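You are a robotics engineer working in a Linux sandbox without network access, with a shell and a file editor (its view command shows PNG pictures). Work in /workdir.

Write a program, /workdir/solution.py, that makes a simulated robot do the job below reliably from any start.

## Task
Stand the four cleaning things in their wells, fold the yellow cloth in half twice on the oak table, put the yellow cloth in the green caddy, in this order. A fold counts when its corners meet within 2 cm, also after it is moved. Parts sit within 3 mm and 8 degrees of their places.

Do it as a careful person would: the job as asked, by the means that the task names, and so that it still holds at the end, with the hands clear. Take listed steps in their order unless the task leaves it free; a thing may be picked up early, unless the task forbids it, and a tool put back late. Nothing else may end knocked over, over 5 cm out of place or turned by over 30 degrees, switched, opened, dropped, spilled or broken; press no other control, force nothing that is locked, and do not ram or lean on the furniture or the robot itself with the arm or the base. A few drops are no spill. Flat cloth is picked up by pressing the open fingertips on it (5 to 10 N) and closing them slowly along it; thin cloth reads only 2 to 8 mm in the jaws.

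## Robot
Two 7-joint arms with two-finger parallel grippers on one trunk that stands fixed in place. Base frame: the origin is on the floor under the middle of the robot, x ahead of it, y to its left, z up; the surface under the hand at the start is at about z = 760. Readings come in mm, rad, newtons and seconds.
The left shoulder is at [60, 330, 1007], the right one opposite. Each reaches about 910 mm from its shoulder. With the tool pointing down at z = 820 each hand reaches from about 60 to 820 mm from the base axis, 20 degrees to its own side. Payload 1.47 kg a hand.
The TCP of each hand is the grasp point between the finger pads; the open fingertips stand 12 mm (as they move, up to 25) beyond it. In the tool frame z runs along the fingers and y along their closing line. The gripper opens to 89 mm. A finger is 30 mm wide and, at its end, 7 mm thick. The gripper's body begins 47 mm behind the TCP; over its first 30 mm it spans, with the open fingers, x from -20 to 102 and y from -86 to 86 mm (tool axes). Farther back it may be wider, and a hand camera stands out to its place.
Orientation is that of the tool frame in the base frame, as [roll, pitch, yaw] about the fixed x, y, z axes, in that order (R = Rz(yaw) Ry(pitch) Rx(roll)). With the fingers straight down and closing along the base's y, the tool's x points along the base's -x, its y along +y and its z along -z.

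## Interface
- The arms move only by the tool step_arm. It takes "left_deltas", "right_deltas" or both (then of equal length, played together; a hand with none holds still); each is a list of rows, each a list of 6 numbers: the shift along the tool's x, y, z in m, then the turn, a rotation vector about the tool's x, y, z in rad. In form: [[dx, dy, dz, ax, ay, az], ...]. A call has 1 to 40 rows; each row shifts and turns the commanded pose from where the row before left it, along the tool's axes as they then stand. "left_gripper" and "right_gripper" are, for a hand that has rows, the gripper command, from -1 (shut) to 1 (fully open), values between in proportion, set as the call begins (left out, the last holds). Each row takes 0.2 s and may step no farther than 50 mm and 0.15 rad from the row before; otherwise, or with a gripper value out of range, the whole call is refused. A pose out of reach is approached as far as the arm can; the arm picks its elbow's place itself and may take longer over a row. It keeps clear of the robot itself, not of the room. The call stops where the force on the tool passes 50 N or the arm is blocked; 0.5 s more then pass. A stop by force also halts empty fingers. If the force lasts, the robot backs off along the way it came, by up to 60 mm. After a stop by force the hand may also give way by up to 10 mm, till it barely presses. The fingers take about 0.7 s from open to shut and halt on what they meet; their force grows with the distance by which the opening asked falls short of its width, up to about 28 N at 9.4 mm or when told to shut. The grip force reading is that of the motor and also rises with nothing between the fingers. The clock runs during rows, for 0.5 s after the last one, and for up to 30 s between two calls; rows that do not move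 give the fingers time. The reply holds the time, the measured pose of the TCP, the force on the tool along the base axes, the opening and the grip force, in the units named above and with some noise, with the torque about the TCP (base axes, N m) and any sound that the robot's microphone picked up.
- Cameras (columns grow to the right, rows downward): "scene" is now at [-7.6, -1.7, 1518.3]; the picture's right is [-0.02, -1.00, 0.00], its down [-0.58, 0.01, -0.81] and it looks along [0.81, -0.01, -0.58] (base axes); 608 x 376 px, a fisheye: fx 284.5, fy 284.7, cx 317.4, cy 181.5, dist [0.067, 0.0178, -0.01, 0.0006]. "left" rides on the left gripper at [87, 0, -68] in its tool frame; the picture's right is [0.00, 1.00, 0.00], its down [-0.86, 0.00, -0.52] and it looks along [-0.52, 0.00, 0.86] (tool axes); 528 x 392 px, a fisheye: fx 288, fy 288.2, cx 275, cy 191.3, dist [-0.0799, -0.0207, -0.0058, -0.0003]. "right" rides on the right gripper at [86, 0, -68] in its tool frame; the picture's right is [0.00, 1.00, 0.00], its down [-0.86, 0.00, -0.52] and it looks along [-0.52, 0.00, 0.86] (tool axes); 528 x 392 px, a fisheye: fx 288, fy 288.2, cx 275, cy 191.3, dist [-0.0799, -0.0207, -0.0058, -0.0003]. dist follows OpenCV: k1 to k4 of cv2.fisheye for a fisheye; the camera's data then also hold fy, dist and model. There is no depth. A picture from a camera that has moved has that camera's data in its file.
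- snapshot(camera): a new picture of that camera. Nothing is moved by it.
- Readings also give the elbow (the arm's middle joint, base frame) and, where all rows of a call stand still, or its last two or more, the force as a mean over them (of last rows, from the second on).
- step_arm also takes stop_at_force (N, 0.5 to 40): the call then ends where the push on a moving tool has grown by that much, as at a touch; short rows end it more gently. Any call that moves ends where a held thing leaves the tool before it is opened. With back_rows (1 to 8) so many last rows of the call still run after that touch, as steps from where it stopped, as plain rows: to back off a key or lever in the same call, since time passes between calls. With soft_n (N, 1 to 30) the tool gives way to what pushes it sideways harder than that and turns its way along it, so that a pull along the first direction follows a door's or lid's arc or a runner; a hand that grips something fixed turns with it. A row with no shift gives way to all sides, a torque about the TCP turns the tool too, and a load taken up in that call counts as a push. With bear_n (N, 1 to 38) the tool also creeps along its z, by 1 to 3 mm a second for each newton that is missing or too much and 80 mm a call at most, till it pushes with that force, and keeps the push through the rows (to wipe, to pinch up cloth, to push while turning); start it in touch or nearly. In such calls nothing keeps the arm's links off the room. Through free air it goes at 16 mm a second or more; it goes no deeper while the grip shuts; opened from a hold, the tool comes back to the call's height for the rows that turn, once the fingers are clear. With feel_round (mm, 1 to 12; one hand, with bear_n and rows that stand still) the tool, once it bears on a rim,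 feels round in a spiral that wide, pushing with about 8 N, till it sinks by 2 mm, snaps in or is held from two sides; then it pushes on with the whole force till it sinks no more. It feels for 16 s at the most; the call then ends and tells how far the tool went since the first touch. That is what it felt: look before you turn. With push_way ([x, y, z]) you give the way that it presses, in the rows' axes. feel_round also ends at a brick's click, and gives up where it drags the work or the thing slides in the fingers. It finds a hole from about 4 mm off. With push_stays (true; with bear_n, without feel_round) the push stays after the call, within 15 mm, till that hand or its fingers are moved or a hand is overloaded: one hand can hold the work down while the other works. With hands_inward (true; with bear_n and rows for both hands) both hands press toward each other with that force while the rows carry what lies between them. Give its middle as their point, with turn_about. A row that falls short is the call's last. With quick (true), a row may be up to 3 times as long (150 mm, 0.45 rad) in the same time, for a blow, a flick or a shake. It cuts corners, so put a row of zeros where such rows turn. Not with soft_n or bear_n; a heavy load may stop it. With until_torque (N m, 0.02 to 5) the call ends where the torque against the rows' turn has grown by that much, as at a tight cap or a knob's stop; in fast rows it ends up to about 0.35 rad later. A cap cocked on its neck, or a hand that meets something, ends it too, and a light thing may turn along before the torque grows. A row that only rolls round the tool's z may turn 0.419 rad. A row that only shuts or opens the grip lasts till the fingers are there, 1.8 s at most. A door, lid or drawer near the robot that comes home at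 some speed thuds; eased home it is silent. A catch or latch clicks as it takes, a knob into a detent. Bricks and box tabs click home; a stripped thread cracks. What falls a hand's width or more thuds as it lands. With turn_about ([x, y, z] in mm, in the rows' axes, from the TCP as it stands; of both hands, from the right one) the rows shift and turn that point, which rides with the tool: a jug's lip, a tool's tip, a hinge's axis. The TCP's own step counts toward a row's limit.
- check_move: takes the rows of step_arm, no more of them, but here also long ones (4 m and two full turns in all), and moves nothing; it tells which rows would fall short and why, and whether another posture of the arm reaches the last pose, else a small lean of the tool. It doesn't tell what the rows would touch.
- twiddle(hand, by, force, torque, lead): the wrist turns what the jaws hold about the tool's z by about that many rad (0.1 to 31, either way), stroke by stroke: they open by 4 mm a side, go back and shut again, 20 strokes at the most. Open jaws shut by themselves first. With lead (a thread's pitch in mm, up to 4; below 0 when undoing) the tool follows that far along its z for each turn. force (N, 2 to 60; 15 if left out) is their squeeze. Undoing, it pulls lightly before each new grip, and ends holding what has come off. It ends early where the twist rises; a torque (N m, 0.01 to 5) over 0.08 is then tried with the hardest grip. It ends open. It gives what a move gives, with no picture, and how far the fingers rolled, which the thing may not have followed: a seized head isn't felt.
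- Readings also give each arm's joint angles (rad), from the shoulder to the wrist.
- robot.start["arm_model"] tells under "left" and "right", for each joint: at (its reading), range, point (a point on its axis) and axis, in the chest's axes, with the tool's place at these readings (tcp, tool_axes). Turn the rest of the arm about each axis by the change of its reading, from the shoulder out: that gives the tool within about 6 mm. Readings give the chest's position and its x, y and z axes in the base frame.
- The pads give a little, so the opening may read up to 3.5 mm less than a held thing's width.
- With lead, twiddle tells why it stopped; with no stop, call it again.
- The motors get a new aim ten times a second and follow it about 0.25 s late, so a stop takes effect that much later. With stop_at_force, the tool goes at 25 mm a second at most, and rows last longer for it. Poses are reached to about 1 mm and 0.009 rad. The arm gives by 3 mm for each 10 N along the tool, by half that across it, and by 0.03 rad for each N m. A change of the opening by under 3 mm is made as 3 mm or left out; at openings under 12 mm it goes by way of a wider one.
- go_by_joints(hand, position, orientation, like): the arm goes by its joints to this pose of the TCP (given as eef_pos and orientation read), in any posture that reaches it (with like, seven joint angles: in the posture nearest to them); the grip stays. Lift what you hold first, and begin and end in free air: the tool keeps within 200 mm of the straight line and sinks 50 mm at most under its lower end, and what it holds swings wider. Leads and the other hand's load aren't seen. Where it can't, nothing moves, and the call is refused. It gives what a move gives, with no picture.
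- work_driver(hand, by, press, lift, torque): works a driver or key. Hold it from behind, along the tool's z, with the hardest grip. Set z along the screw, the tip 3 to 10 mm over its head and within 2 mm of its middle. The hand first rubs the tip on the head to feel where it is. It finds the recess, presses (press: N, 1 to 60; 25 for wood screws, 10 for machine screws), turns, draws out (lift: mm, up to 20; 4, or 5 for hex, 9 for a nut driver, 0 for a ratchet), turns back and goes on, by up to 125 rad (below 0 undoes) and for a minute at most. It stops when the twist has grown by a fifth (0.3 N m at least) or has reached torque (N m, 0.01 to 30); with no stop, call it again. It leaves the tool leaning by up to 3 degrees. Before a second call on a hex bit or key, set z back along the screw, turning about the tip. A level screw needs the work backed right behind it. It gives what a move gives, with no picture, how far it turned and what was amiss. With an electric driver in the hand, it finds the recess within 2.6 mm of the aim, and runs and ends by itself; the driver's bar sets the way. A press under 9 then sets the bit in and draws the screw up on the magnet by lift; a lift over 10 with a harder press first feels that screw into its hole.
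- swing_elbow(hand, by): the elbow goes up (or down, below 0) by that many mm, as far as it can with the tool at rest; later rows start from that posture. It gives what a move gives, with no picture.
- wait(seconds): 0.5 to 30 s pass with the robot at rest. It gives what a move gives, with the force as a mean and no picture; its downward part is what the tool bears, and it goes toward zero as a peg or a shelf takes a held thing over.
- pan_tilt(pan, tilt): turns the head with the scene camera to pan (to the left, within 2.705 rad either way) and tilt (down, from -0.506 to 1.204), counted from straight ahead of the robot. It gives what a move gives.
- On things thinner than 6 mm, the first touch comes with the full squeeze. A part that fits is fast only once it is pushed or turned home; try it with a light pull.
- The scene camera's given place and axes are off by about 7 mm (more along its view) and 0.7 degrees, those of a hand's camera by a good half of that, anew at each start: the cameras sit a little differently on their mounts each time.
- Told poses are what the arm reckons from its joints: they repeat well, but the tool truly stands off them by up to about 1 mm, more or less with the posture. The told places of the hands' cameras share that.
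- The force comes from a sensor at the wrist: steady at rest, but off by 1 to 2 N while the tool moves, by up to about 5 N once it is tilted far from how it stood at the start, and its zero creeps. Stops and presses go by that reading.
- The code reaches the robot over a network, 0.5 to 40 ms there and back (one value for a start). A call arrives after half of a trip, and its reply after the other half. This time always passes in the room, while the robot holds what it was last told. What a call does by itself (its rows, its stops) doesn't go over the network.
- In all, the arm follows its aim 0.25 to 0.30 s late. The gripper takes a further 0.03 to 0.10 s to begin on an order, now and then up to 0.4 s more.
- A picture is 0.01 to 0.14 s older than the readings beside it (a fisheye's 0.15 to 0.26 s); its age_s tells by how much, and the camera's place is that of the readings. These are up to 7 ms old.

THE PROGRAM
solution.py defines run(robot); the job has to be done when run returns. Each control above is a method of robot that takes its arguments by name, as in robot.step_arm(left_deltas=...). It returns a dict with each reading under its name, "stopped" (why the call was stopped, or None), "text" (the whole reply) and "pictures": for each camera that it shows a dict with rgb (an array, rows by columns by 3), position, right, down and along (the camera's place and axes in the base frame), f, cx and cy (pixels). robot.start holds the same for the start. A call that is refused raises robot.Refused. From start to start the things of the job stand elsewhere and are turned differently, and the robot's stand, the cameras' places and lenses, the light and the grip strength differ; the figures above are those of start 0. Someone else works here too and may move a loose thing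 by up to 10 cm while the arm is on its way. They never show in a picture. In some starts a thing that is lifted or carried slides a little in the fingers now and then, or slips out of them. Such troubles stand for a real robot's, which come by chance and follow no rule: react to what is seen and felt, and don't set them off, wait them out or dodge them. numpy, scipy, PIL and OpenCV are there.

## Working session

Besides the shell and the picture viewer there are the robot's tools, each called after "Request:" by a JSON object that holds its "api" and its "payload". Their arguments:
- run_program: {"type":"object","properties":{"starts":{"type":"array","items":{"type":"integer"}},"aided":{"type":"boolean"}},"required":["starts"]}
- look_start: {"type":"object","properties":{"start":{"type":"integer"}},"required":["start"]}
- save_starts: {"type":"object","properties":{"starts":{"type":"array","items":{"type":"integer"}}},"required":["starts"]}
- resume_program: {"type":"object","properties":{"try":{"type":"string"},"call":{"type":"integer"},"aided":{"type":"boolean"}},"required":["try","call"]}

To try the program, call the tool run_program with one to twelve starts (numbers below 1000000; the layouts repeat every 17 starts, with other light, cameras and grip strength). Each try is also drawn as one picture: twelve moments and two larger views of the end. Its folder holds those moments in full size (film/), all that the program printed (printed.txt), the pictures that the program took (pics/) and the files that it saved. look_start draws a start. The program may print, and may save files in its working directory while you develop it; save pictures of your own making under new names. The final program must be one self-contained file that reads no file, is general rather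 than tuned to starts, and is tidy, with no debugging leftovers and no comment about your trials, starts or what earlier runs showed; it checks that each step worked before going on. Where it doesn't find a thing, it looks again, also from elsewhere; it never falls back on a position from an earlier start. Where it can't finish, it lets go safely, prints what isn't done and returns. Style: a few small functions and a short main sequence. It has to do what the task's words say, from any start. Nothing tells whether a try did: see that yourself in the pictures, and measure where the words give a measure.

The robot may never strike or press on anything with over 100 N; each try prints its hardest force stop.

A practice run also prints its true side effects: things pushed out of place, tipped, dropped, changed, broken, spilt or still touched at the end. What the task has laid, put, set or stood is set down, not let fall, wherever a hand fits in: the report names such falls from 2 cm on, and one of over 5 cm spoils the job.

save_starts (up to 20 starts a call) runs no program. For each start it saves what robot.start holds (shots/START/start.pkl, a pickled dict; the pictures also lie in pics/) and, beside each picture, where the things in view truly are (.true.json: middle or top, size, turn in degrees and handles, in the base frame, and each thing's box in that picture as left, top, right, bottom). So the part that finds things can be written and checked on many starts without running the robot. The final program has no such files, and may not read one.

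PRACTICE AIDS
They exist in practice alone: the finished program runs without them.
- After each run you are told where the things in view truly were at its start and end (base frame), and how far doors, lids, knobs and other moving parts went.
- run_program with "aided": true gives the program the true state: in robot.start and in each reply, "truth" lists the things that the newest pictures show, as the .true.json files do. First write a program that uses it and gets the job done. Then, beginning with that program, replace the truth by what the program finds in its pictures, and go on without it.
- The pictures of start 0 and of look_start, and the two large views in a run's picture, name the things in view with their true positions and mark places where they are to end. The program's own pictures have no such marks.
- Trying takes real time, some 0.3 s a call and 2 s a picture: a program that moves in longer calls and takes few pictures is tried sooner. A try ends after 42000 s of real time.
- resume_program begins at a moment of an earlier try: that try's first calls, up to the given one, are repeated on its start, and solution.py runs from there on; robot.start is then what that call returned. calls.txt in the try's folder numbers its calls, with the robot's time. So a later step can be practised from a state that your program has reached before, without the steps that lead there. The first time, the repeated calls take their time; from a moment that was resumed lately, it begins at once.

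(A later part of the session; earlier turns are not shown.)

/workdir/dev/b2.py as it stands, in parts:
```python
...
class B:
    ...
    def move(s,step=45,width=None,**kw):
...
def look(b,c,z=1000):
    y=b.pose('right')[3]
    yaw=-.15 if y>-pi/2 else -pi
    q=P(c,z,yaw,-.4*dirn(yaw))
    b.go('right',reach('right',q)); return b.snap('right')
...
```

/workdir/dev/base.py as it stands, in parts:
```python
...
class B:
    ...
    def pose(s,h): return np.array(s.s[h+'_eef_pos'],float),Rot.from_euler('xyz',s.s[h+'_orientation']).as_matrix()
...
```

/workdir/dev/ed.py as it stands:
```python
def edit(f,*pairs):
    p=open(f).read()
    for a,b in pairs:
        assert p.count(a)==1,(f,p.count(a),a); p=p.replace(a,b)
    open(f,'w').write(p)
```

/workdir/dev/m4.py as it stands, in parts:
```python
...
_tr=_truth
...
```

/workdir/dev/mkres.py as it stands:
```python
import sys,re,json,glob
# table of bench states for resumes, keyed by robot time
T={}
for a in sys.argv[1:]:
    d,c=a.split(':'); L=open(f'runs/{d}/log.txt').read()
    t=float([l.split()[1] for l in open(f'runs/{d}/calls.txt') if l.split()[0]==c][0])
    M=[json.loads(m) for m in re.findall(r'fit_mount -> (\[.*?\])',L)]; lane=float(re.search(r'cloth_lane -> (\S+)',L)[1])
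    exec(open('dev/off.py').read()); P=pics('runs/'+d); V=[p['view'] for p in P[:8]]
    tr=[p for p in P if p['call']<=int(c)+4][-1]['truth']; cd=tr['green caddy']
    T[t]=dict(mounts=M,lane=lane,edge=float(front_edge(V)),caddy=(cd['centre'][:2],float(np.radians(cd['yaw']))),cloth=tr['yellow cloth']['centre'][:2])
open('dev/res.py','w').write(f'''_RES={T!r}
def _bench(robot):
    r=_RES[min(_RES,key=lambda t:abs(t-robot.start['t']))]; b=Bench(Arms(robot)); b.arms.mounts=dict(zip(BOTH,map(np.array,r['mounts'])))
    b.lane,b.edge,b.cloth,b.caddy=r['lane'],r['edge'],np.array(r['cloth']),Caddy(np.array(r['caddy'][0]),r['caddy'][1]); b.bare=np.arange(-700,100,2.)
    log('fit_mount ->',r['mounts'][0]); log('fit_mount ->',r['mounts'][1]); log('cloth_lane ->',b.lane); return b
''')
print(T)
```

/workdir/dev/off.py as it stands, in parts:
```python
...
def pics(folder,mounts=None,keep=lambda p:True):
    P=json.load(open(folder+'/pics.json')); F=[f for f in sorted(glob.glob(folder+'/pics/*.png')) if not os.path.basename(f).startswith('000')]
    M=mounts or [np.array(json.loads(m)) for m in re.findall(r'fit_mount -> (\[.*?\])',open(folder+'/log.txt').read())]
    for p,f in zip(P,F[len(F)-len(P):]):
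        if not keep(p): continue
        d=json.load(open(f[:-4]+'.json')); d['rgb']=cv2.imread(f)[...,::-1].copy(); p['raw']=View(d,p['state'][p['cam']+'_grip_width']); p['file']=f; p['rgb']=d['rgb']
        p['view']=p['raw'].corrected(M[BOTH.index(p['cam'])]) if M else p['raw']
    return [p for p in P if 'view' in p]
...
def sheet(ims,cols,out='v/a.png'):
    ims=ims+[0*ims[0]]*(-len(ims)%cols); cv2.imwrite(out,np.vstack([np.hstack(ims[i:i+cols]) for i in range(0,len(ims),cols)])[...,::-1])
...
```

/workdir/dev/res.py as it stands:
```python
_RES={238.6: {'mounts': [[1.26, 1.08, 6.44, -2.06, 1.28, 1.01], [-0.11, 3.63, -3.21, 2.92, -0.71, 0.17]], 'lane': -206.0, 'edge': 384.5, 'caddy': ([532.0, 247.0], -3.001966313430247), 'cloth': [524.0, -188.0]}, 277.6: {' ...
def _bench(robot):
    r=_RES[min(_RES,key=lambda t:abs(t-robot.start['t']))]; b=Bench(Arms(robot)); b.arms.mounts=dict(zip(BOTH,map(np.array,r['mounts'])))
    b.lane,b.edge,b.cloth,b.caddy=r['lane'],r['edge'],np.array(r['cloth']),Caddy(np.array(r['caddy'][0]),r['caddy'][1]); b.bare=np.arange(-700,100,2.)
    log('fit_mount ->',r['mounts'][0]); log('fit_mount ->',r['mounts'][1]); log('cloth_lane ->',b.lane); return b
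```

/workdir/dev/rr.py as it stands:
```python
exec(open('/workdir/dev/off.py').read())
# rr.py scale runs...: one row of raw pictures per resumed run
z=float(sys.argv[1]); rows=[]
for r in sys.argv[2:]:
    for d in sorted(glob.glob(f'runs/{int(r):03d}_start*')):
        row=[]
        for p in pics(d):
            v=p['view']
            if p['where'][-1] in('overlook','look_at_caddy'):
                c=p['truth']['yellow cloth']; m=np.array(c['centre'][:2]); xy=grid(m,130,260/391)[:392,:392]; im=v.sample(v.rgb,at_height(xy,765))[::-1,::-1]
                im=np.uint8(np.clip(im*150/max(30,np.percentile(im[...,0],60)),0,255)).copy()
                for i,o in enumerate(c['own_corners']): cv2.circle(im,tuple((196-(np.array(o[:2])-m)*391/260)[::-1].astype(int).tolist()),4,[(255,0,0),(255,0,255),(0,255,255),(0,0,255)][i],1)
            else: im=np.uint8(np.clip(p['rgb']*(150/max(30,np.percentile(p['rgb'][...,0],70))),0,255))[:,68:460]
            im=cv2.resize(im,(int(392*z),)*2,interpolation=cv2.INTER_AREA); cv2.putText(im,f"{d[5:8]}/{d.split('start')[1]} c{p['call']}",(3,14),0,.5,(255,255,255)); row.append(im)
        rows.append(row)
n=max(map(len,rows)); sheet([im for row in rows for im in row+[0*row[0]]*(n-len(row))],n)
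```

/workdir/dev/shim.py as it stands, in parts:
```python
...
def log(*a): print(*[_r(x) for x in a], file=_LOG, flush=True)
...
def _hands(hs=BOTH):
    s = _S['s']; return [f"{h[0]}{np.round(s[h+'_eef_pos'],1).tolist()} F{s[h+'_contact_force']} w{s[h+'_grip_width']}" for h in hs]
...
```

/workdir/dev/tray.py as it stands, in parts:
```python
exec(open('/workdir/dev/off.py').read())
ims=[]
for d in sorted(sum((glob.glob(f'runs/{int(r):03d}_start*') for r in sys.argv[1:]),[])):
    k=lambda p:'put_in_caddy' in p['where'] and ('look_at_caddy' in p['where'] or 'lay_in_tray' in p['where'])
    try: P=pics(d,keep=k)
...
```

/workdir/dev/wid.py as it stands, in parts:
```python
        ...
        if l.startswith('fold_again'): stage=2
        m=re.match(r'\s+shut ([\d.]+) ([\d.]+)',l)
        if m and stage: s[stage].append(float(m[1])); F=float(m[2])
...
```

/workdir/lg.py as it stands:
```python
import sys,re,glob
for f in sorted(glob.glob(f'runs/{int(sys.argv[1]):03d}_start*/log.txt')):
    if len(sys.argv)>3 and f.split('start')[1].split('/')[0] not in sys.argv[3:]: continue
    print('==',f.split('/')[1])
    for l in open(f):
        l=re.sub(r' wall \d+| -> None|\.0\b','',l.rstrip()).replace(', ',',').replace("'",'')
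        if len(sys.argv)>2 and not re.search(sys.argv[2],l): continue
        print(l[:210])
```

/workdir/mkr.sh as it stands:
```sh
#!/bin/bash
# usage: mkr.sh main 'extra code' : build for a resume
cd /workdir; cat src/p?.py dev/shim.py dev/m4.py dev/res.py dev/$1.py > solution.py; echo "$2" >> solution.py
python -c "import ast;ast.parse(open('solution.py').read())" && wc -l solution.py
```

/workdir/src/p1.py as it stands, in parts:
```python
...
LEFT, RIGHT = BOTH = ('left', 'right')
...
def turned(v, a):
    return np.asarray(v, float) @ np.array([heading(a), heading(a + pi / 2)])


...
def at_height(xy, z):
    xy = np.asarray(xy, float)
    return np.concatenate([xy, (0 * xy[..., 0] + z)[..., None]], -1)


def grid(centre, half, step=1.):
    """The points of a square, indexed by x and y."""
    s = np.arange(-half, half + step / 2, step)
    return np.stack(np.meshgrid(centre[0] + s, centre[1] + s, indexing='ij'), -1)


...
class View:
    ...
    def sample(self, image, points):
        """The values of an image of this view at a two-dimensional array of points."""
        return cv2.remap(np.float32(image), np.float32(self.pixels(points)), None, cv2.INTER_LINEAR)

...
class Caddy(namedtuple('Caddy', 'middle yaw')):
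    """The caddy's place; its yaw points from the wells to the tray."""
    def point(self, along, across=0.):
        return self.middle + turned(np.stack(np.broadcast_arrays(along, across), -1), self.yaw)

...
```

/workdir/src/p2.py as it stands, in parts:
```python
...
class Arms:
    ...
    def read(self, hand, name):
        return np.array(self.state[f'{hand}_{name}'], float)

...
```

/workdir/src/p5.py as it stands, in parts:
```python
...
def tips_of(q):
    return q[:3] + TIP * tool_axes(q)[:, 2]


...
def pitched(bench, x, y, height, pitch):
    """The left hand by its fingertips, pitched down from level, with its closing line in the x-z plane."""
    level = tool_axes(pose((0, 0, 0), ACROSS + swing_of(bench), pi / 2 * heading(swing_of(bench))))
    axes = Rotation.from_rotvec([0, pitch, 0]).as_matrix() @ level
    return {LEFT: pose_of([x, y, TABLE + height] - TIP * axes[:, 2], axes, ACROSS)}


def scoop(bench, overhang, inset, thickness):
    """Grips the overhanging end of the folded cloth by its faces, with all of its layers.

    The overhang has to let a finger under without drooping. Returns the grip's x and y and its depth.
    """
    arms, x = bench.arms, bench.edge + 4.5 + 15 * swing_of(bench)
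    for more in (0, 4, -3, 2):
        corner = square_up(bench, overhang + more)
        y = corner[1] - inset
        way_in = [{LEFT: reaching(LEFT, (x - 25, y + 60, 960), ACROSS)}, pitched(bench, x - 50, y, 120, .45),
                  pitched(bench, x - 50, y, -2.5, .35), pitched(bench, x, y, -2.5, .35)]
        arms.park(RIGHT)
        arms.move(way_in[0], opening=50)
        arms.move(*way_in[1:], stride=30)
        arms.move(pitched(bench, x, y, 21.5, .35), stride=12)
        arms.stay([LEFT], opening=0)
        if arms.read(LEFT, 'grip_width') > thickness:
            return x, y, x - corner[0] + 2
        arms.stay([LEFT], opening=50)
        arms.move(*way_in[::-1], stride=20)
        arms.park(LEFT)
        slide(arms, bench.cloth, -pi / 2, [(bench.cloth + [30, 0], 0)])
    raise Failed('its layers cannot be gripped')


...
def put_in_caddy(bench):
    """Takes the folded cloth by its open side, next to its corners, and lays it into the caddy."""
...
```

View /workdir/v/a.png

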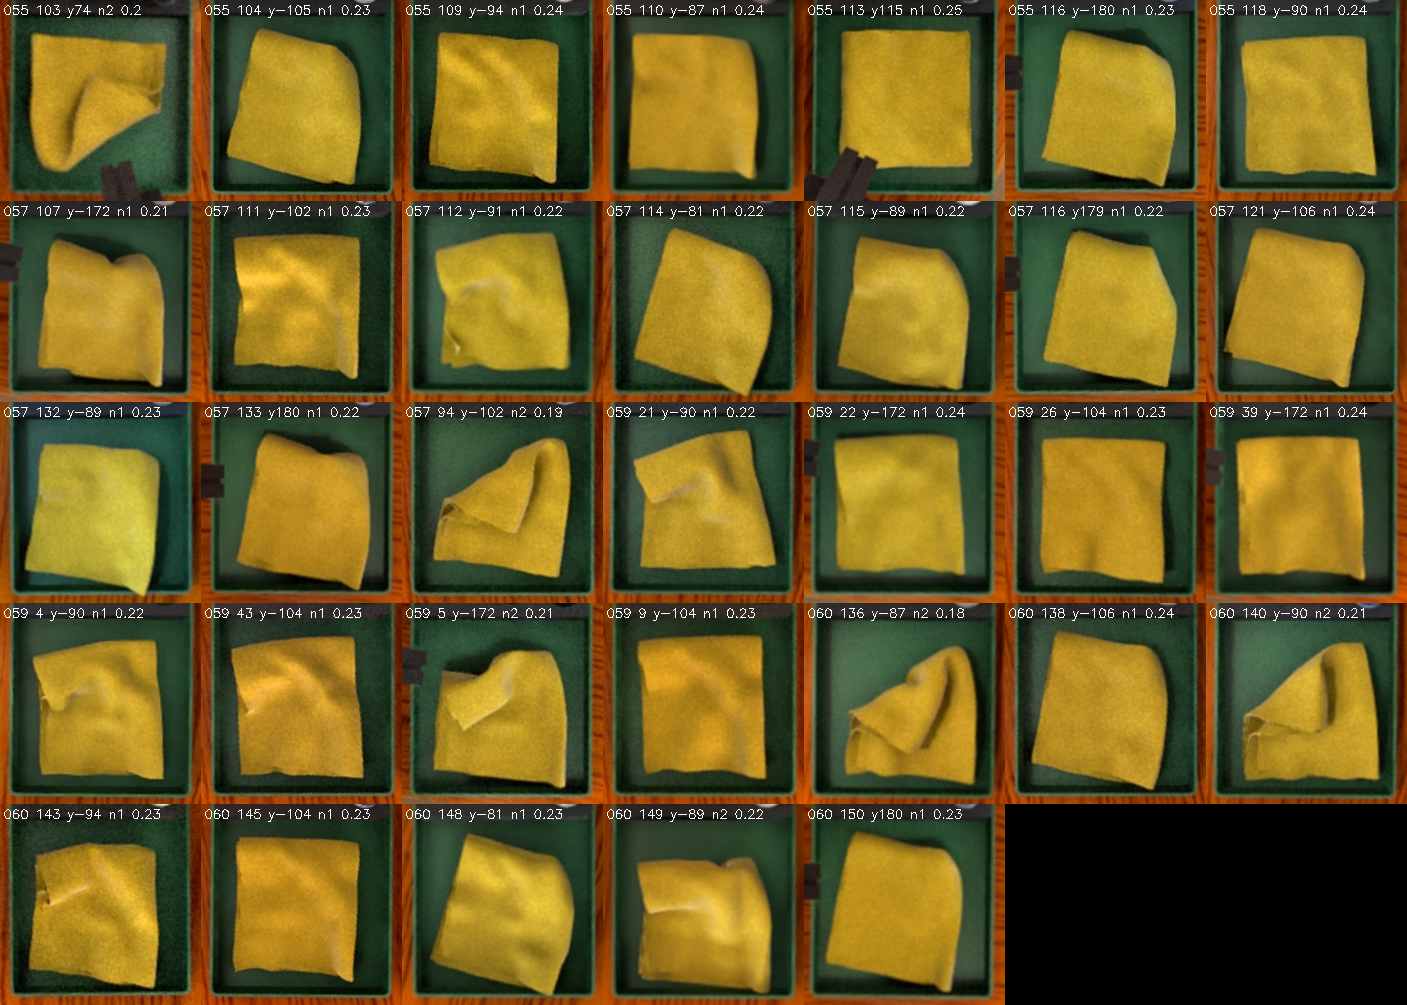

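```bash
cd /workdir && cat > dev/hang.py <<'E'
exec(open('/workdir/dev/off.py').read())
ims=[]; n=int(sys.argv[1])
for d in sorted(sum((glob.glob(f'runs/{int(r):03d}_start*') for r in sys.argv[2:]),[])):
    k=lambda p:'lay_in_tray' in p['where']
    try: P=pics(d,keep=k)
    except Exception: continue
    if not P: continue
    p=P[n]; im=p['rgb'][:,70:480]; im=np.uint8(np.clip(im*(190/np.percentile(im[...,0],85)),0,255)); im=cv2.resize(im,None,fx=.5,fy=.5,interpolation=cv2.INTER_AREA)
    cv2.putText(im,f"{d[5:8]} {d.split('start')[1]} n{len(P)-1}",(3,14),0,.42,(255,255,255)); ims.append(im)
sheet(ims,7)
E
python dev/hang.py 0 55 57 59 60; cp v/a.png v/b.png; python dev/hang.py 1 55 57 59 60
```

```text
(no output)
```

View /workdir/v/b.png

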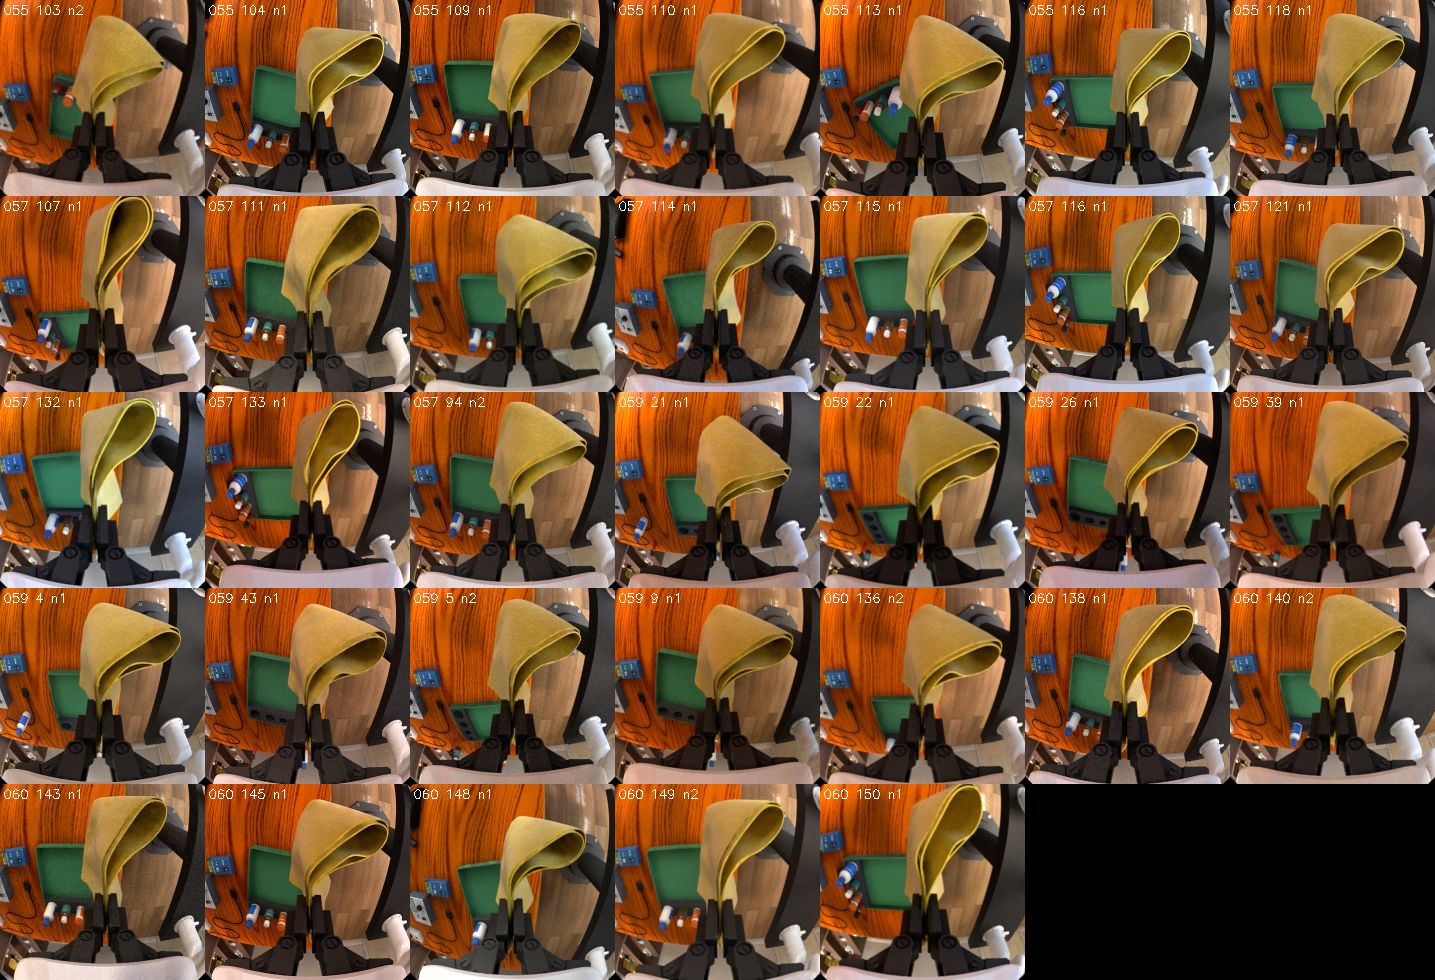

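View /workdir/v/a.png

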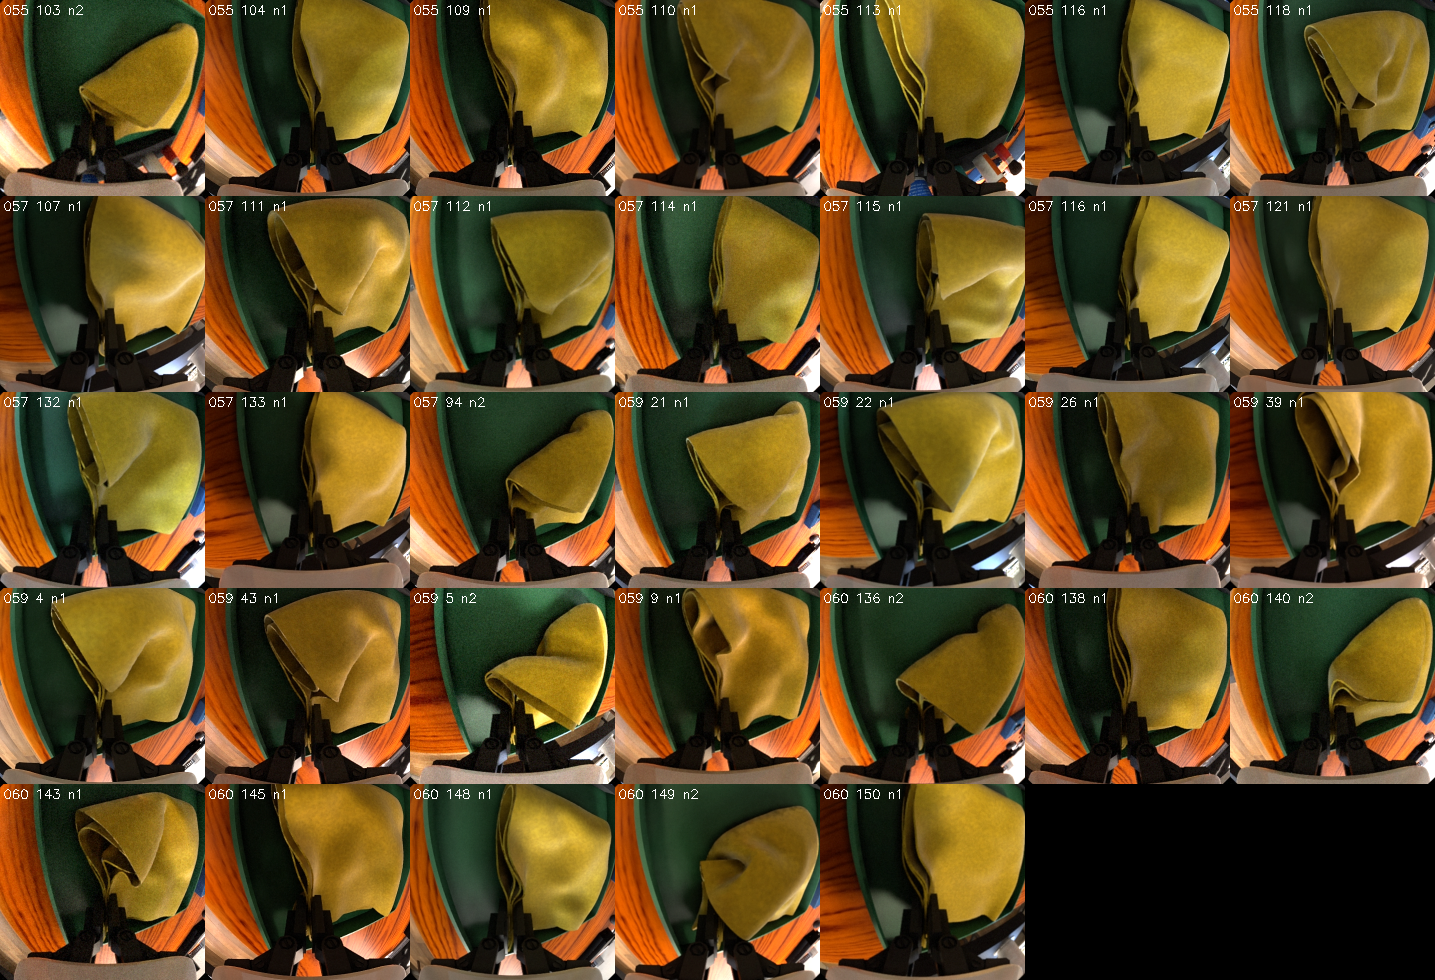

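```bash
cd /workdir && for d in 060_start136 060_start140 060_start149 060_start143 057_start94 059_start5 055_start103 059_start21; do t=$(grep '^fold_again' runs/$d/log.txt | sed 's/.* t //'); echo -n "$d t=$t: "; grep " $t s" runs/$d/calls.txt | tr '\n' ';'; echo; done; cat dev/r4.py | head -40; cat v.sh; grep -n '340.1\|34[0-9]\.[0-9] s\|35[0-9]\.[0-9] s' runs/060_start141/calls.txt
```

```text
060_start136 t=322.7: 210 322.7 s wait;211 322.7 s snapshot;
060_start140 t=352.3: 232 352.3 s wait;233 352.3 s snapshot;
060_start149 t=333.9: 224 333.9 s wait;225 333.9 s snapshot;
060_start143 t=353.7: 229 353.7 s wait;230 353.7 s snapshot;
057_start94 t=401.1: 257 401.1 s wait;
059_start5 t=198.8: 128 198.8 s wait;129 198.8 s snapshot;
055_start103 t=320.1: 206 320.1 s wait;207 320.1 s snapshot;
059_start21 t=193.2: 130 193.2 s wait;131 193.2 s snapshot;
def watch_tray(b):
    yaw=wrap(b.caddy.yaw+pi,-2*pi)
    b.arms.move({RIGHT:reaching(RIGHT,at_height(b.caddy.point(29+270),900),yaw,.6*heading(yaw),CAMERA)},opening=88)
def lay_in_tray(b):
    arms=b.arms
    def laying(on,height,lean=0,side=0,roll=0):
        tray=b.caddy.point(29); yaw=wrap(b.caddy.yaw,azimuth(LEFT,tray)-pi-.4,pi); way=heading(yaw-pi/2)
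        return {LEFT: tips_at(LEFT, tray + on * way + (SIDE / 4 - INSET - side) * heading(yaw), TRAY - TABLE + height, yaw, -lean * way-roll*heading(yaw), 640)}
    arms.move({LEFT: tips_at(LEFT, arms.pose(LEFT)[:2] + [0, 40], 270, ACROSS)}, stride=30)
    c=b.caddy; log('moved',b.follow_caddy(arms.look(LEFT)),b.caddy.middle-c.middle); b.caddy=c
    arms.move(laying(LAY[0][0][0], 250), stride=30)
    watch_tray(b)
    for part in LAY:
        arms.move(*(laying(*p) for p in part),stride=18); log('   lay',*_hands([LEFT])); arms.look(RIGHT)
    arms.stay([LEFT], opening=22)
    arms.move(*(laying(*p) for p in OUT),stride=15)
    arms.look(RIGHT)
LAY=[[(-85,165,.1,15)],[(-80,145,.15,15),(-35,115,.4,10)],[(10,72,.5,3)],[(38,36,.45),(52,10,.35)]]; OUT=[(64,26,.35),(74,55,.35),(74,170,.2)]
def _body(robot):
    bench=_bench(robot); x,y,_=tips_of(bench.arms.pose(LEFT))
    bench.arms.move(*(pitched(bench, x + on, y, height, pitch) for on, height, pitch in ((5, 60, .7), (35, 130, 1.2), (55, 200, 1.4))), stride=25)
    lay_in_tray(bench); look_at_caddy(bench); log('RESULT',*_tr('overlook',[]),*_tr('caddy',[]))
#!/bin/bash
# v.sh RUN [cols] [scale]: log and pictures of a resumed run
cd /workdir; date; python lg.py $1 | cut -c1-190 | tail -n +5; python dev/rr.py ${3:-0.9} $1 && python - <<F
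import cv2,numpy as np
im=cv2.imread('/workdir/v/a.png'); h=im.shape[0]; n=im.shape[1]//h; c=${2:-4}; T=[im[:,i*h:(i+1)*h] for i in range(n)]; T+=[0*T[0]]*(-n%c)
cv2.imwrite('/workdir/v/a.png',np.vstack([np.hstack(T[i:i+c]) for i in range(0,len(T),c)]))
F
230:230 340.1 s wait
231:231 340.1 s snapshot
232:232 342.9 s step_arm
233:233 345.4 s go_by_joints
234:234 347.2 s step_arm
235:235 351.0 s step_arm
236:236 352.2 s step_arm
237:237 353.4 s step_arm
238:238 354.6 s step_arm
239:239 359.5 s step_arm
```

```bash
cd /workdir && python dev/mkres.py 060_start136:211 060_start140:233 060_start149:225 060_start143:230 060_start141:237 057_start94:257 059_start5:129 055_start103:207 | cut -c1-300; cat > dev/r7.py <<'E'
def _body(robot):
    bench=_bench(robot); put_in_caddy(bench); log('FINAL',*_tr('overlook',[]),*_tr('caddy',[]))
E
cat > dev/r8.py <<'E'
def _body(robot):
    b=_bench(robot); a=b.arms; log('start',*_hands([LEFT]),*_tr('overlook',[]))
    x,y,_=tips_of(a.pose(LEFT)); a.look(LEFT)
    a.move(*(pitched(b, x + on, y, height, pitch) for on, height, pitch in ((0,85,1),(10,120,1.3))), stride=20); a.look(LEFT)
    log('up',*_hands([LEFT]),*_tr('overlook',[]))
E
cat > dev/tr2.py <<'E'
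exec(open('/workdir/dev/off.py').read())
ims=[]; D=sorted(sum((glob.glob(f'runs/{int(r):03d}_start*') for r in sys.argv[2:]),[]))
for d in D:
    P=pics(d,keep=lambda p:'lay_in_tray' in p['where'] or 'look_at_caddy' in p['where']); row=[]
    L=open(d+'/log.txt').read(); print(d[5:],re.findall(r'shut ([\d.]+)',L),re.findall(r'(?:FINAL|XX).*',L)[:1])
    if not P: continue
    for p in P[:2]:
        im=p['rgb'][:,70:462]; im=np.uint8(np.clip(im*(190/np.percentile(im[...,0],85)),0,255)); row.append(cv2.resize(im,(220,220),interpolation=cv2.INTER_AREA))
    p=P[-1]; c=p['truth']['green caddy']; y=np.radians(c['yaw']); cd=Caddy(np.array(c['centre'][:2]),y)
    xy=cd.point(29)+turned(grid((0,0),109.5,1),y)
    im=p['view'].sample(p['view'].rgb,at_height(xy,772)); row.append(np.uint8(np.clip(im*(190/np.percentile(im[...,0],85)),0,255)))
    cv2.putText(row[0],f"{d[5:8]} {d.split('start')[1]} n{len(P)-2}",(3,14),0,.45,(255,255,255)); ims.append(np.hstack(row))
sheet(ims,int(sys.argv[1]))
E
./mkr.sh r8 ''
```

```text
{322.7: {'mounts': [[0.86, -0.85, 0.02, 0.24, 0.83, -0.37], [-0.02, -1.1, 4.46, 0.37, 0.51, 1.38]], 'lane': -206.0, 'edge': 434.5, 'caddy': ([556.0, 246.0], -1.5184364492350666), 'cloth': [551.0, -144.0]}, 352.3: {'mounts': [[-0.08, 4.5, 0.14, 0.16, 1.69, -0.57], [0.21, 4.29, -0.82, 1.35, 0.96, 1.67
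1415 solution.py
```

Request:
{"api": "resume_program", "payload": {"try": "060_start141", "call": 237, "aided": true}}

```text
start 141: the program ran to its end; ended at 358 s after 5 calls; force stops 0; side effects: cc cloth is still touched; picture: runs/061_start141/film.png
truly, at the start (base frame, mm): green caddy middle [532.0, 247.0, 773.0], turned -172.0 degrees; screen spray middle [577.0, 442.0, 818.0], turned 170.0 degrees; alcohol bottle middle [724.0, 472.0, 805.0], turned -3.0 degrees; swab tube middle [482.0, 467.0, 804.0], turned 84.0 degrees; lens brush middle [716.0, 394.0, 805.0], turned -84.0 degrees; yellow cloth middle [547.0, -99.0, 777.0], its own corners [[581.0, -36.0, 768.0], [516.0, -81.0, 761.0], [515.0, -222.0, 761.0], [649.0, -79.0, 762.0]], 25% lying open; green caddy top [503.0, 243.0, 764.0], turned -172.0 degrees; fan tester switch middle [705.0, 58.0, 788.0], turned to -9.0 degrees (shut -9.0, open 9.0); fan tester middle [741.0, 50.0, 776.0], turned -90.0 degrees; fan tester battery middle [782.0, 50.0, 771.0], turned -90.0 degrees; mains connector middle [715.0, 173.0, 767.0], turned 0.0 degrees
truly, at the end (base frame, mm): green caddy middle [533.0, 248.0, 773.0], turned -172.0 degrees; screen spray middle [635.0, 195.0, 822.0], turned 77.0 degrees; alcohol bottle middle [628.0, 250.0, 809.0], turned -91.0 degrees; lens brush middle [615.0, 338.0, 809.0], turned -36.0 degrees; yellow cloth middle [479.0, -142.0, 799.0], its own corners [[387.0, -78.0, 901.0], [603.0, -81.0, 761.0], [611.0, -78.0, 761.0], [397.0, -75.0, 898.0]], 37% lying open; green caddy top [504.0, 244.0, 764.0], turned -172.0 degrees; cover screw middle [565.0, -638.0, 799.0], turned -94.0 degrees; cover screw middle [605.0, -641.0, 799.0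], turned -94.0 degrees; brick cover middle [580.0, -715.0, 797.0], turned -94.0 degrees; grey power brick middle [580.0, -715.0, 777.0], turned -94.0 degrees; cross screwdriver middle [455.0, -730.0, 775.0], turned -88.0 degrees; parts dish middle [715.0, -490.0, 770.0], turned -90.0 degrees; cover screw middle [555.0, -790.0, 799.0], turned -94.0 degrees; cover screw middle [594.0, -792.0, 799.0], turned -94.0 degrees; fan tester switch middle [705.0, 58.0, 788.0], turned to -9.0 degrees (shut -9.0, open 9.0); laptop middle [841.0, -639.0, 768.0], turned -138.0 degrees
truly, parts that move: fan tester switch turns from -9 (shut) to 9 (open) degrees: -9 at the start, -9 to -9 on the way, -9 at the end; current dial turns from 0 (shut) to 240 (open) degrees: -0 at the start, -0 to -0 on the way, -0 at the end; quiet fan rotor turns from 0 (shut) to 360 (open) degrees: 0 at the start, 0 to 0 on the way, 0 at the end; blower rotor turns from 0 (shut) to 360 (open) degrees: 0 at the start, 0 to 0 on the way, 0 at the end
```

```bash
cd /workdir && python - <<'E'
exec(open('dev/ed.py').read())
edit('src/p5.py',("    for more in (0, 4, -3, 2):\n","    for more, less in ((0, 0), (4, 0), (-3, .3), (2, .3)):\n"),("if arms.read(LEFT, 'grip_width') > thickness:","if arms.read(LEFT, 'grip_width') > thickness - less:"))
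E
./mkr.sh r7 'INSET=52'
```

```text
1412 solution.py
```

Request:
{"api": "resume_program", "payload": {"try": "060_start136", "call": 211, "aided": true}}

```text
start 136: the program ran to its end; ended at 380 s after 29 calls; force stops 0; side effects: none; picture: runs/062_start136/film.png
truly, at the start (base frame, mm): green caddy middle [556.0, 246.0, 773.0], turned -87.0 degrees; screen spray middle [718.0, 230.0, 818.0], turned 180.0 degrees; alcohol bottle middle [601.0, 478.0, 805.0], turned -126.0 degrees; swab tube middle [761.0, 455.0, 804.0], turned 131.0 degrees; lens brush middle [615.0, 419.0, 805.0], turned -114.0 degrees; yellow cloth middle [586.0, -190.0, 775.0], its own corners [[614.0, -122.0, 767.0], [551.0, -170.0, 761.0], [543.0, -313.0, 761.0], [700.0, -167.0, 762.0]], 27% lying open; green caddy top [557.0, 217.0, 764.0], turned -87.0 degrees; fan tester switch middle [755.0, 58.0, 788.0], turned to -9.0 degrees (shut -9.0, open 9.0); fan tester middle [791.0, 50.0, 776.0], turned -90.0 degrees
truly, at the end (base frame, mm): green caddy middle [546.0, 244.0, 773.0], turned -90.0 degrees; screen spray middle [613.0, 338.0, 822.0], turned -173.0 degrees; alcohol bottle middle [557.0, 337.0, 809.0], turned -144.0 degrees; swab tube middle [509.0, 338.0, 808.0], turned 119.0 degrees; lens brush middle [469.0, 337.0, 809.0], turned -38.0 degrees; yellow cloth middle [530.0, 209.0, 772.0], its own corners [[466.0, 138.0, 765.0], [473.0, 145.0, 771.0], [461.0, 138.0, 772.0], [462.0, 138.0, 767.0]], 22% lying open; green caddy top [546.0, 215.0, 764.0], turned -90.0 degrees; cover screw middle [615.0, -638.0, 799.0], turned -94.0 degrees; cover screw middle [655.0, -641.0, 799.0], turned -94.0 degrees; brick cover middle [630.0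, -715.0, 797.0], turned -94.0 degrees; cross screwdriver middle [505.0, -730.0, 775.0], turned -88.0 degrees; grey power brick middle [630.0, -715.0, 777.0], turned -94.0 degrees; cover screw middle [605.0, -790.0, 799.0], turned -94.0 degrees; cover screw middle [644.0, -792.0, 799.0], turned -94.0 degrees; parts dish middle [765.0, -490.0, 770.0], turned -90.0 degrees; mains connector middle [765.0, 173.0, 767.0], turned 0.0 degrees
truly, parts that move: fan tester switch turns from -9 (shut) to 9 (open) degrees: -9 at the start, -9 to -9 on the way, -9 at the end; current dial turns from 0 (shut) to 240 (open) degrees: -0 at the start, -0 to -0 on the way, -0 at the end; blower rotor turns from 0 (shut) to 360 (open) degrees: 0 at the start, 0 to 0 on the way, 0 at the end
```

Request:
{"api": "resume_program", "payload": {"try": "060_start140", "call": 233, "aided": true}}

```text
start 140: the program ran to its end; ended at 411 s after 30 calls; force stops 0; side effects: none; picture: runs/063_start140/film.png
truly, at the start (base frame, mm): green caddy middle [454.0, 161.0, 773.0], turned -90.0 degrees; screen spray middle [701.0, 235.0, 818.0], turned 43.0 degrees; alcohol bottle middle [397.0, 371.0, 805.0], turned -63.0 degrees; swab tube middle [456.0, 377.0, 804.0], turned -136.0 degrees; lens brush middle [696.0, 388.0, 805.0], turned -99.0 degrees; yellow cloth middle [473.0, -270.0, 777.0], its own corners [[504.0, -208.0, 761.0], [432.0, -256.0, 761.0], [405.0, -385.0, 761.0], [579.0, -250.0, 761.0]], 27% lying open; green caddy top [454.0, 132.0, 764.0], turned -90.0 degrees; fan tester switch middle [655.0, 8.0, 788.0], turned to -9.0 degrees (shut -9.0, open 9.0); fan tester middle [690.0, 0.0, 776.0], turned -90.0 degrees
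truly, at the end (base frame, mm): green caddy middle [455.0, 160.0, 773.0], turned -90.0 degrees; screen spray middle [522.0, 253.0, 822.0], turned 51.0 degrees; alcohol bottle middle [467.0, 254.0, 809.0], turned -107.0 degrees; swab tube middle [419.0, 254.0, 808.0], turned -150.0 degrees; lens brush middle [378.0, 255.0, 809.0], turned -142.0 degrees; yellow cloth middle [450.0, 125.0, 772.0], its own corners [[373.0, 63.0, 767.0], [392.0, 63.0, 772.0], [384.0, 52.0, 772.0], [380.0, 57.0, 772.0]], 24% lying open; green caddy top [455.0, 131.0, 764.0], turned -90.0 degrees; cover screw middle [515.0, -688.0, 799.0], turned -94.0 degrees; cover screw middle [555.0, -691.0, 799.0], turned -94.0 degrees; parts dish middle [665.0, -540.0, 770.0], turned -90.0 degrees; brick cover middle [530.0, -765.0, 797.0], turned -94.0 degrees; grey power brick middle [530.0, -765.0, 777.0], turned -94.0 degrees; mains connector middle [665.0, 123.0, 767.0], turned 0.0 degrees; case screw middle [759.0, -393.0, 802.0], turned -62.0 degrees; cross screwdriver middle [405.0, -780.0, 775.0], turned -88.0 degrees; cover screw middle [505.0, -840.0, 799.0], turned -94.0 degrees
truly, parts that move: fan tester switch turns from -9 (shut) to 9 (open) degrees: -9 at the start, -9 to -9 on the way, -9 at the end; load switch turns from -9 (shut) to 9 (open) degrees: -9 at the start, -9 to -9 on the way, -9 at the end; current dial turns from 0 (shut) to 240 (open) degrees: -0 at the start, -0 to -0 on the way, -0 at the end; blower rotor turns from 0 (shut) to 360 (open) degrees: 0 at the start, 0 to 0 on the way, 0 at the end
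```

```bash
cd /workdir && python dev/tr2.py 2 62 63
```

```text
062_start136 ['4.3'] ['FINAL T [[466, 138, 765], [473, 145, 771], [461, 138, 772], [462, 138, 767]] gaps [4, 14, 12, 5] max 14 0.22 T [546.0, 244.0] 4.71']
063_start140 ['4.4'] ['FINAL T [[373, 63, 767], [392, 63, 772], [384, 52, 772], [380, 57, 772]] gaps [10, 14, 20, 6] max 20 0.24 T [455.0, 160.0] 4.71']
```

View /workdir/v/a.png

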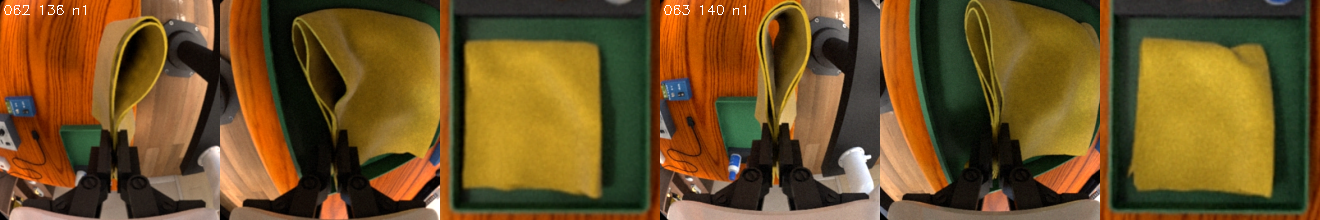

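```bash
cd /workdir; python lg.py 62 '.' | cut -c1-200; python lg.py 63 '.' | cut -c1-200; python lg.py 60 'follow|FINAL' | cut -c1-200
```

```text
== 062_start136
fit_mount -> [0.86,-0.85,0.02,0.24,0.83,-0.37]
fit_mount -> [-0.02,-1.1,4.46,0.37,0.51,1.38]
cloth_lane -> -206
check_fold -> [[551,-141.1],-0.02,[153.9,142.2]] c 3 t 324.4
slide T [[421,-70,770],[420,-75,757],[414,-67,755],[419,-67,763]] gaps [8,10,14,9] max 17 0.25 c 7 t 334.4
square_up -> [415.6,-67] T [[421,-70,770],[420,-75,757],[414,-67,755],[419,-67,763]] gaps [8,10,14,9] max 17 0.25 c 10 t 338.6
   shut 4.3 28
scoop -> [439,-119,25.4] T [[430,-70,790],[423,-78,773],[416,-72,772],[426,-68,781]] gaps [10,9,20,14] max 23 0.24 w 4.3 0 c 16 t 350.2
   follow False [-12.6,-7.7] -0.05
   follow False [-0.21,-2.53] 0
check_fold -> [[528.2,206.3],-0.02,[144.7,157.8]] c 29 t 379.6
put_in_caddy T [[466,138,765],[473,145,771],[461,138,772],[462,138,767]] gaps [4,14,12,5] max 14 0.22 c 29 t 379.6
FINAL T [[466,138,765],[473,145,771],[461,138,772],[462,138,767]] gaps [4,14,12,5] max 14 0.22 T [546,244] 4.71
END t 379.6
== 063_start140
fit_mount -> [-0.08,4.5,0.14,0.16,1.69,-0.57]
fit_mount -> [0.21,4.29,-0.82,1.35,0.96,1.67]
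cloth_lane -> -206
check_fold -> [[493,-143.6],-0.03,[155.4,139.3]] c 3 t 354.1
slide T [[312,-75,766],[322,-75,759],[316,-68,759],[314,-73,761]] gaps [6,9,12,6] max 12 0.24 c 8 t 365.7
square_up -> [318.1,-67] T [[312,-75,766],[322,-75,759],[316,-68,759],[314,-73,761]] gaps [6,9,12,6] max 12 0.24 c 11 t 369.9
   shut 4.4 28
scoop -> [340,-119,23.9] T [[324,-76,794],[326,-77,774],[320,-71,774],[323,-74,786]] gaps [8,8,20,13] max 21 0.23 w 4.4 0 c 17 t 382.9
   follow False [-2.49,-6.18] -0.02
   follow False [-1.24,-2.8] -0.01
check_fold -> [[449.6,123.8],-0.05,[148.4,153.9]] c 30 t 410.8
put_in_caddy T [[373,63,767],[392,63,772],[384,52,772],[380,57,772]] gaps [10,14,20,6] max 20 0.24 c 30 t 410.8
FINAL T [[373,63,767],[392,63,772],[384,52,772],[380,57,772]] gaps [10,14,20,6] max 20 0.24 T [455,160] 4.71
END t 410.8
== 060_start136
   follow False [5.46,-5.74] -0
   follow False [-1.18,-2.58] -0.01
FINAL T [[502,138,768],[509,147,776],[498,137,772],[503,138,770]] gaps [2,15,14,5] max 15 0.18 [T,[556,246],4.76]
== 060_start138
   follow False [-3.43,2.58] -0.05
   follow False [0.59,-0.38] 0.01
FINAL T [[484,-47,765],[495,-44,774],[484,-50,769],[483,-50,768]] gaps [4,13,15,1] max 15 0.24 [T,[589,20],4.43]
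== 060_start140
   follow False [2.4,-7.96] 0.03
   follow False [-0.99,-2.8] -0.01
FINAL T [[386,55,765],[402,60,773],[389,48,769],[387,54,770]] gaps [5,18,19,6] max 19 0.21 [T,[455,160],4.71]
== 060_start141
FINAL T [[383,-75,765],[670,-75,761],[678,-72,761],[388,-72,771]] gaps [8,9,287,290] max 295 0.49 [T,[533,248],3.28]
== 060_start143
   follow False [-2.86,-0.51] -0.01
   follow False [-1.6,-0.6] 0.01
FINAL T [[517,-41,765],[523,-38,771],[512,-45,770],[517,-43,767]] gaps [3,13,9,6] max 13 0.23 [T,[597,51],4.64]
== 060_start144
FINAL T [[696,-92,765],[648,-161,761],[686,-289,767],[781,-112,761]] gaps [87,134,84,201] max 201 0.25 [T,[643,100],4.78]
== 060_start145
   follow False [-2.21,-0.67] -0.03
   follow False [-1.4,0.31] -0.02
FINAL T [[492,11,766],[503,13,775],[494,7,776],[494,10,768]] gaps [3,11,14,9] max 14 0.23 [T,[588,90],4.47]
== 060_start148
   follow False [3.34,4.21] -0.04
   follow False [1.87,-0.49] 0
FINAL T [[501,-124,765],[514,-115,775],[508,-127,768],[504,-124,767]] gaps [4,15,19,5] max 19 0.23 [T,[569,-21],4.87]
== 060_start149
   follow False [-0.18,-0.67] -0.02
   follow False [0.93,-1.64] 0
FINAL T [[481,-91,789],[490,-90,790],[485,-95,793],[482,-92,792]] gaps [3,8,9,4] max 9 0.22 [T,[547,8],4.73]
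== 060_start150
   follow False [0.63,2.16] -0.03
   follow False [-0.79,2.3] -0.01
FINAL T [[463,89,769],[470,81,774],[464,89,771],[461,88,770]] gaps [2,10,12,3] max 12 0.23 [T,[554,5],3.14]
```

```bash
cd /workdir && cat dev/offs.py; grep -l 'follow True' runs/05*/log.txt runs/060*/log.txt | tr '\n' ' '
```

```text
import sys,glob,re,json,numpy as np
# offs.py runs: signed corner offsets. frame of fold 2: (along strip=x, across=y); layers from the bottom: 1,2,3,0
def rot(v,a): return v@np.array([[np.cos(a),np.sin(a)],[-np.sin(a),np.cos(a)]])
f=lambda v:'%4.0f%4.0f'%tuple(v)
print('start legs(L,R)    w       | f1: 3-0    2-1  | fold2 rel 1: 2 / 3 / 0   | stack edge rel 1 (same frame) w | final rel 1  max')
for r in sys.argv[1:]:
  for d in sorted(glob.glob(f'runs/{int(r):03d}_start*')):
    L=open(d+'/log.txt').read(); 
    def T(rx,k=-1):
        m=re.findall(rx+r'.*? T (\[\[.*?\]\])',L); return np.array(json.loads(m[k]),float) if m else None
    legs=re.findall(r'legs (\[.*?\])',L); w=re.findall(r'pinch -> .*? w (\S+) (\S+) c.*\n   legs',L)
    P=json.load(open(d+'/pics.json'))
    def at(rx,k):
        Q=[p for p in P if re.search(rx,' '.join(p['where']))]; return np.array(Q[k]['truth']['yellow cloth']['own_corners'],float) if Q else None
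    s=f"{d.split('start')[1]:>3} {len(legs)}x{legs[-1] if legs else '':14} {' '.join(w[-1]) if w else '':8}|"
    o=at('fold_again turn_to_edge',0)
    if o is not None: s+=f"{f((o[3]-o[0])[:2])} {f((o[2]-o[1])[:2])}|"
    for o,a in ((at('put_in_caddy turn_to_edge',0),0),(at('put_in_caddy scoop square_up',-1),-np.pi/2)):
        if o is not None: s+=' '.join(f(rot((o[i]-o[1])[:2],a)) for i in (2,3,0))+'|'
    s+=' '.join(re.findall(r'shut (\S+)',L.split('fold_again ->')[-1])) if 'fold_again ->' in L else ''
    if 'put_in_caddy ->' in L:
        o=T('FINAL'); c=np.array(P[-1]['truth']['yellow cloth']['centre']); a=np.arctan2(*(o.mean(0)-c)[1::-1]); yaw=np.radians(P[-1]['truth']['green caddy']['yaw'])
        a=yaw+np.round((a-np.pi/4-yaw)/(np.pi/2))*np.pi/2
        s+='|'+' '.join(f(rot((o[i]-o[1])[:2],-a)) for i in (2,3,0))+' max %.0f'%np.linalg.norm(o[:,None]-o,axis=2).max()
    print(s)
runs/052_start12/log.txt 
```

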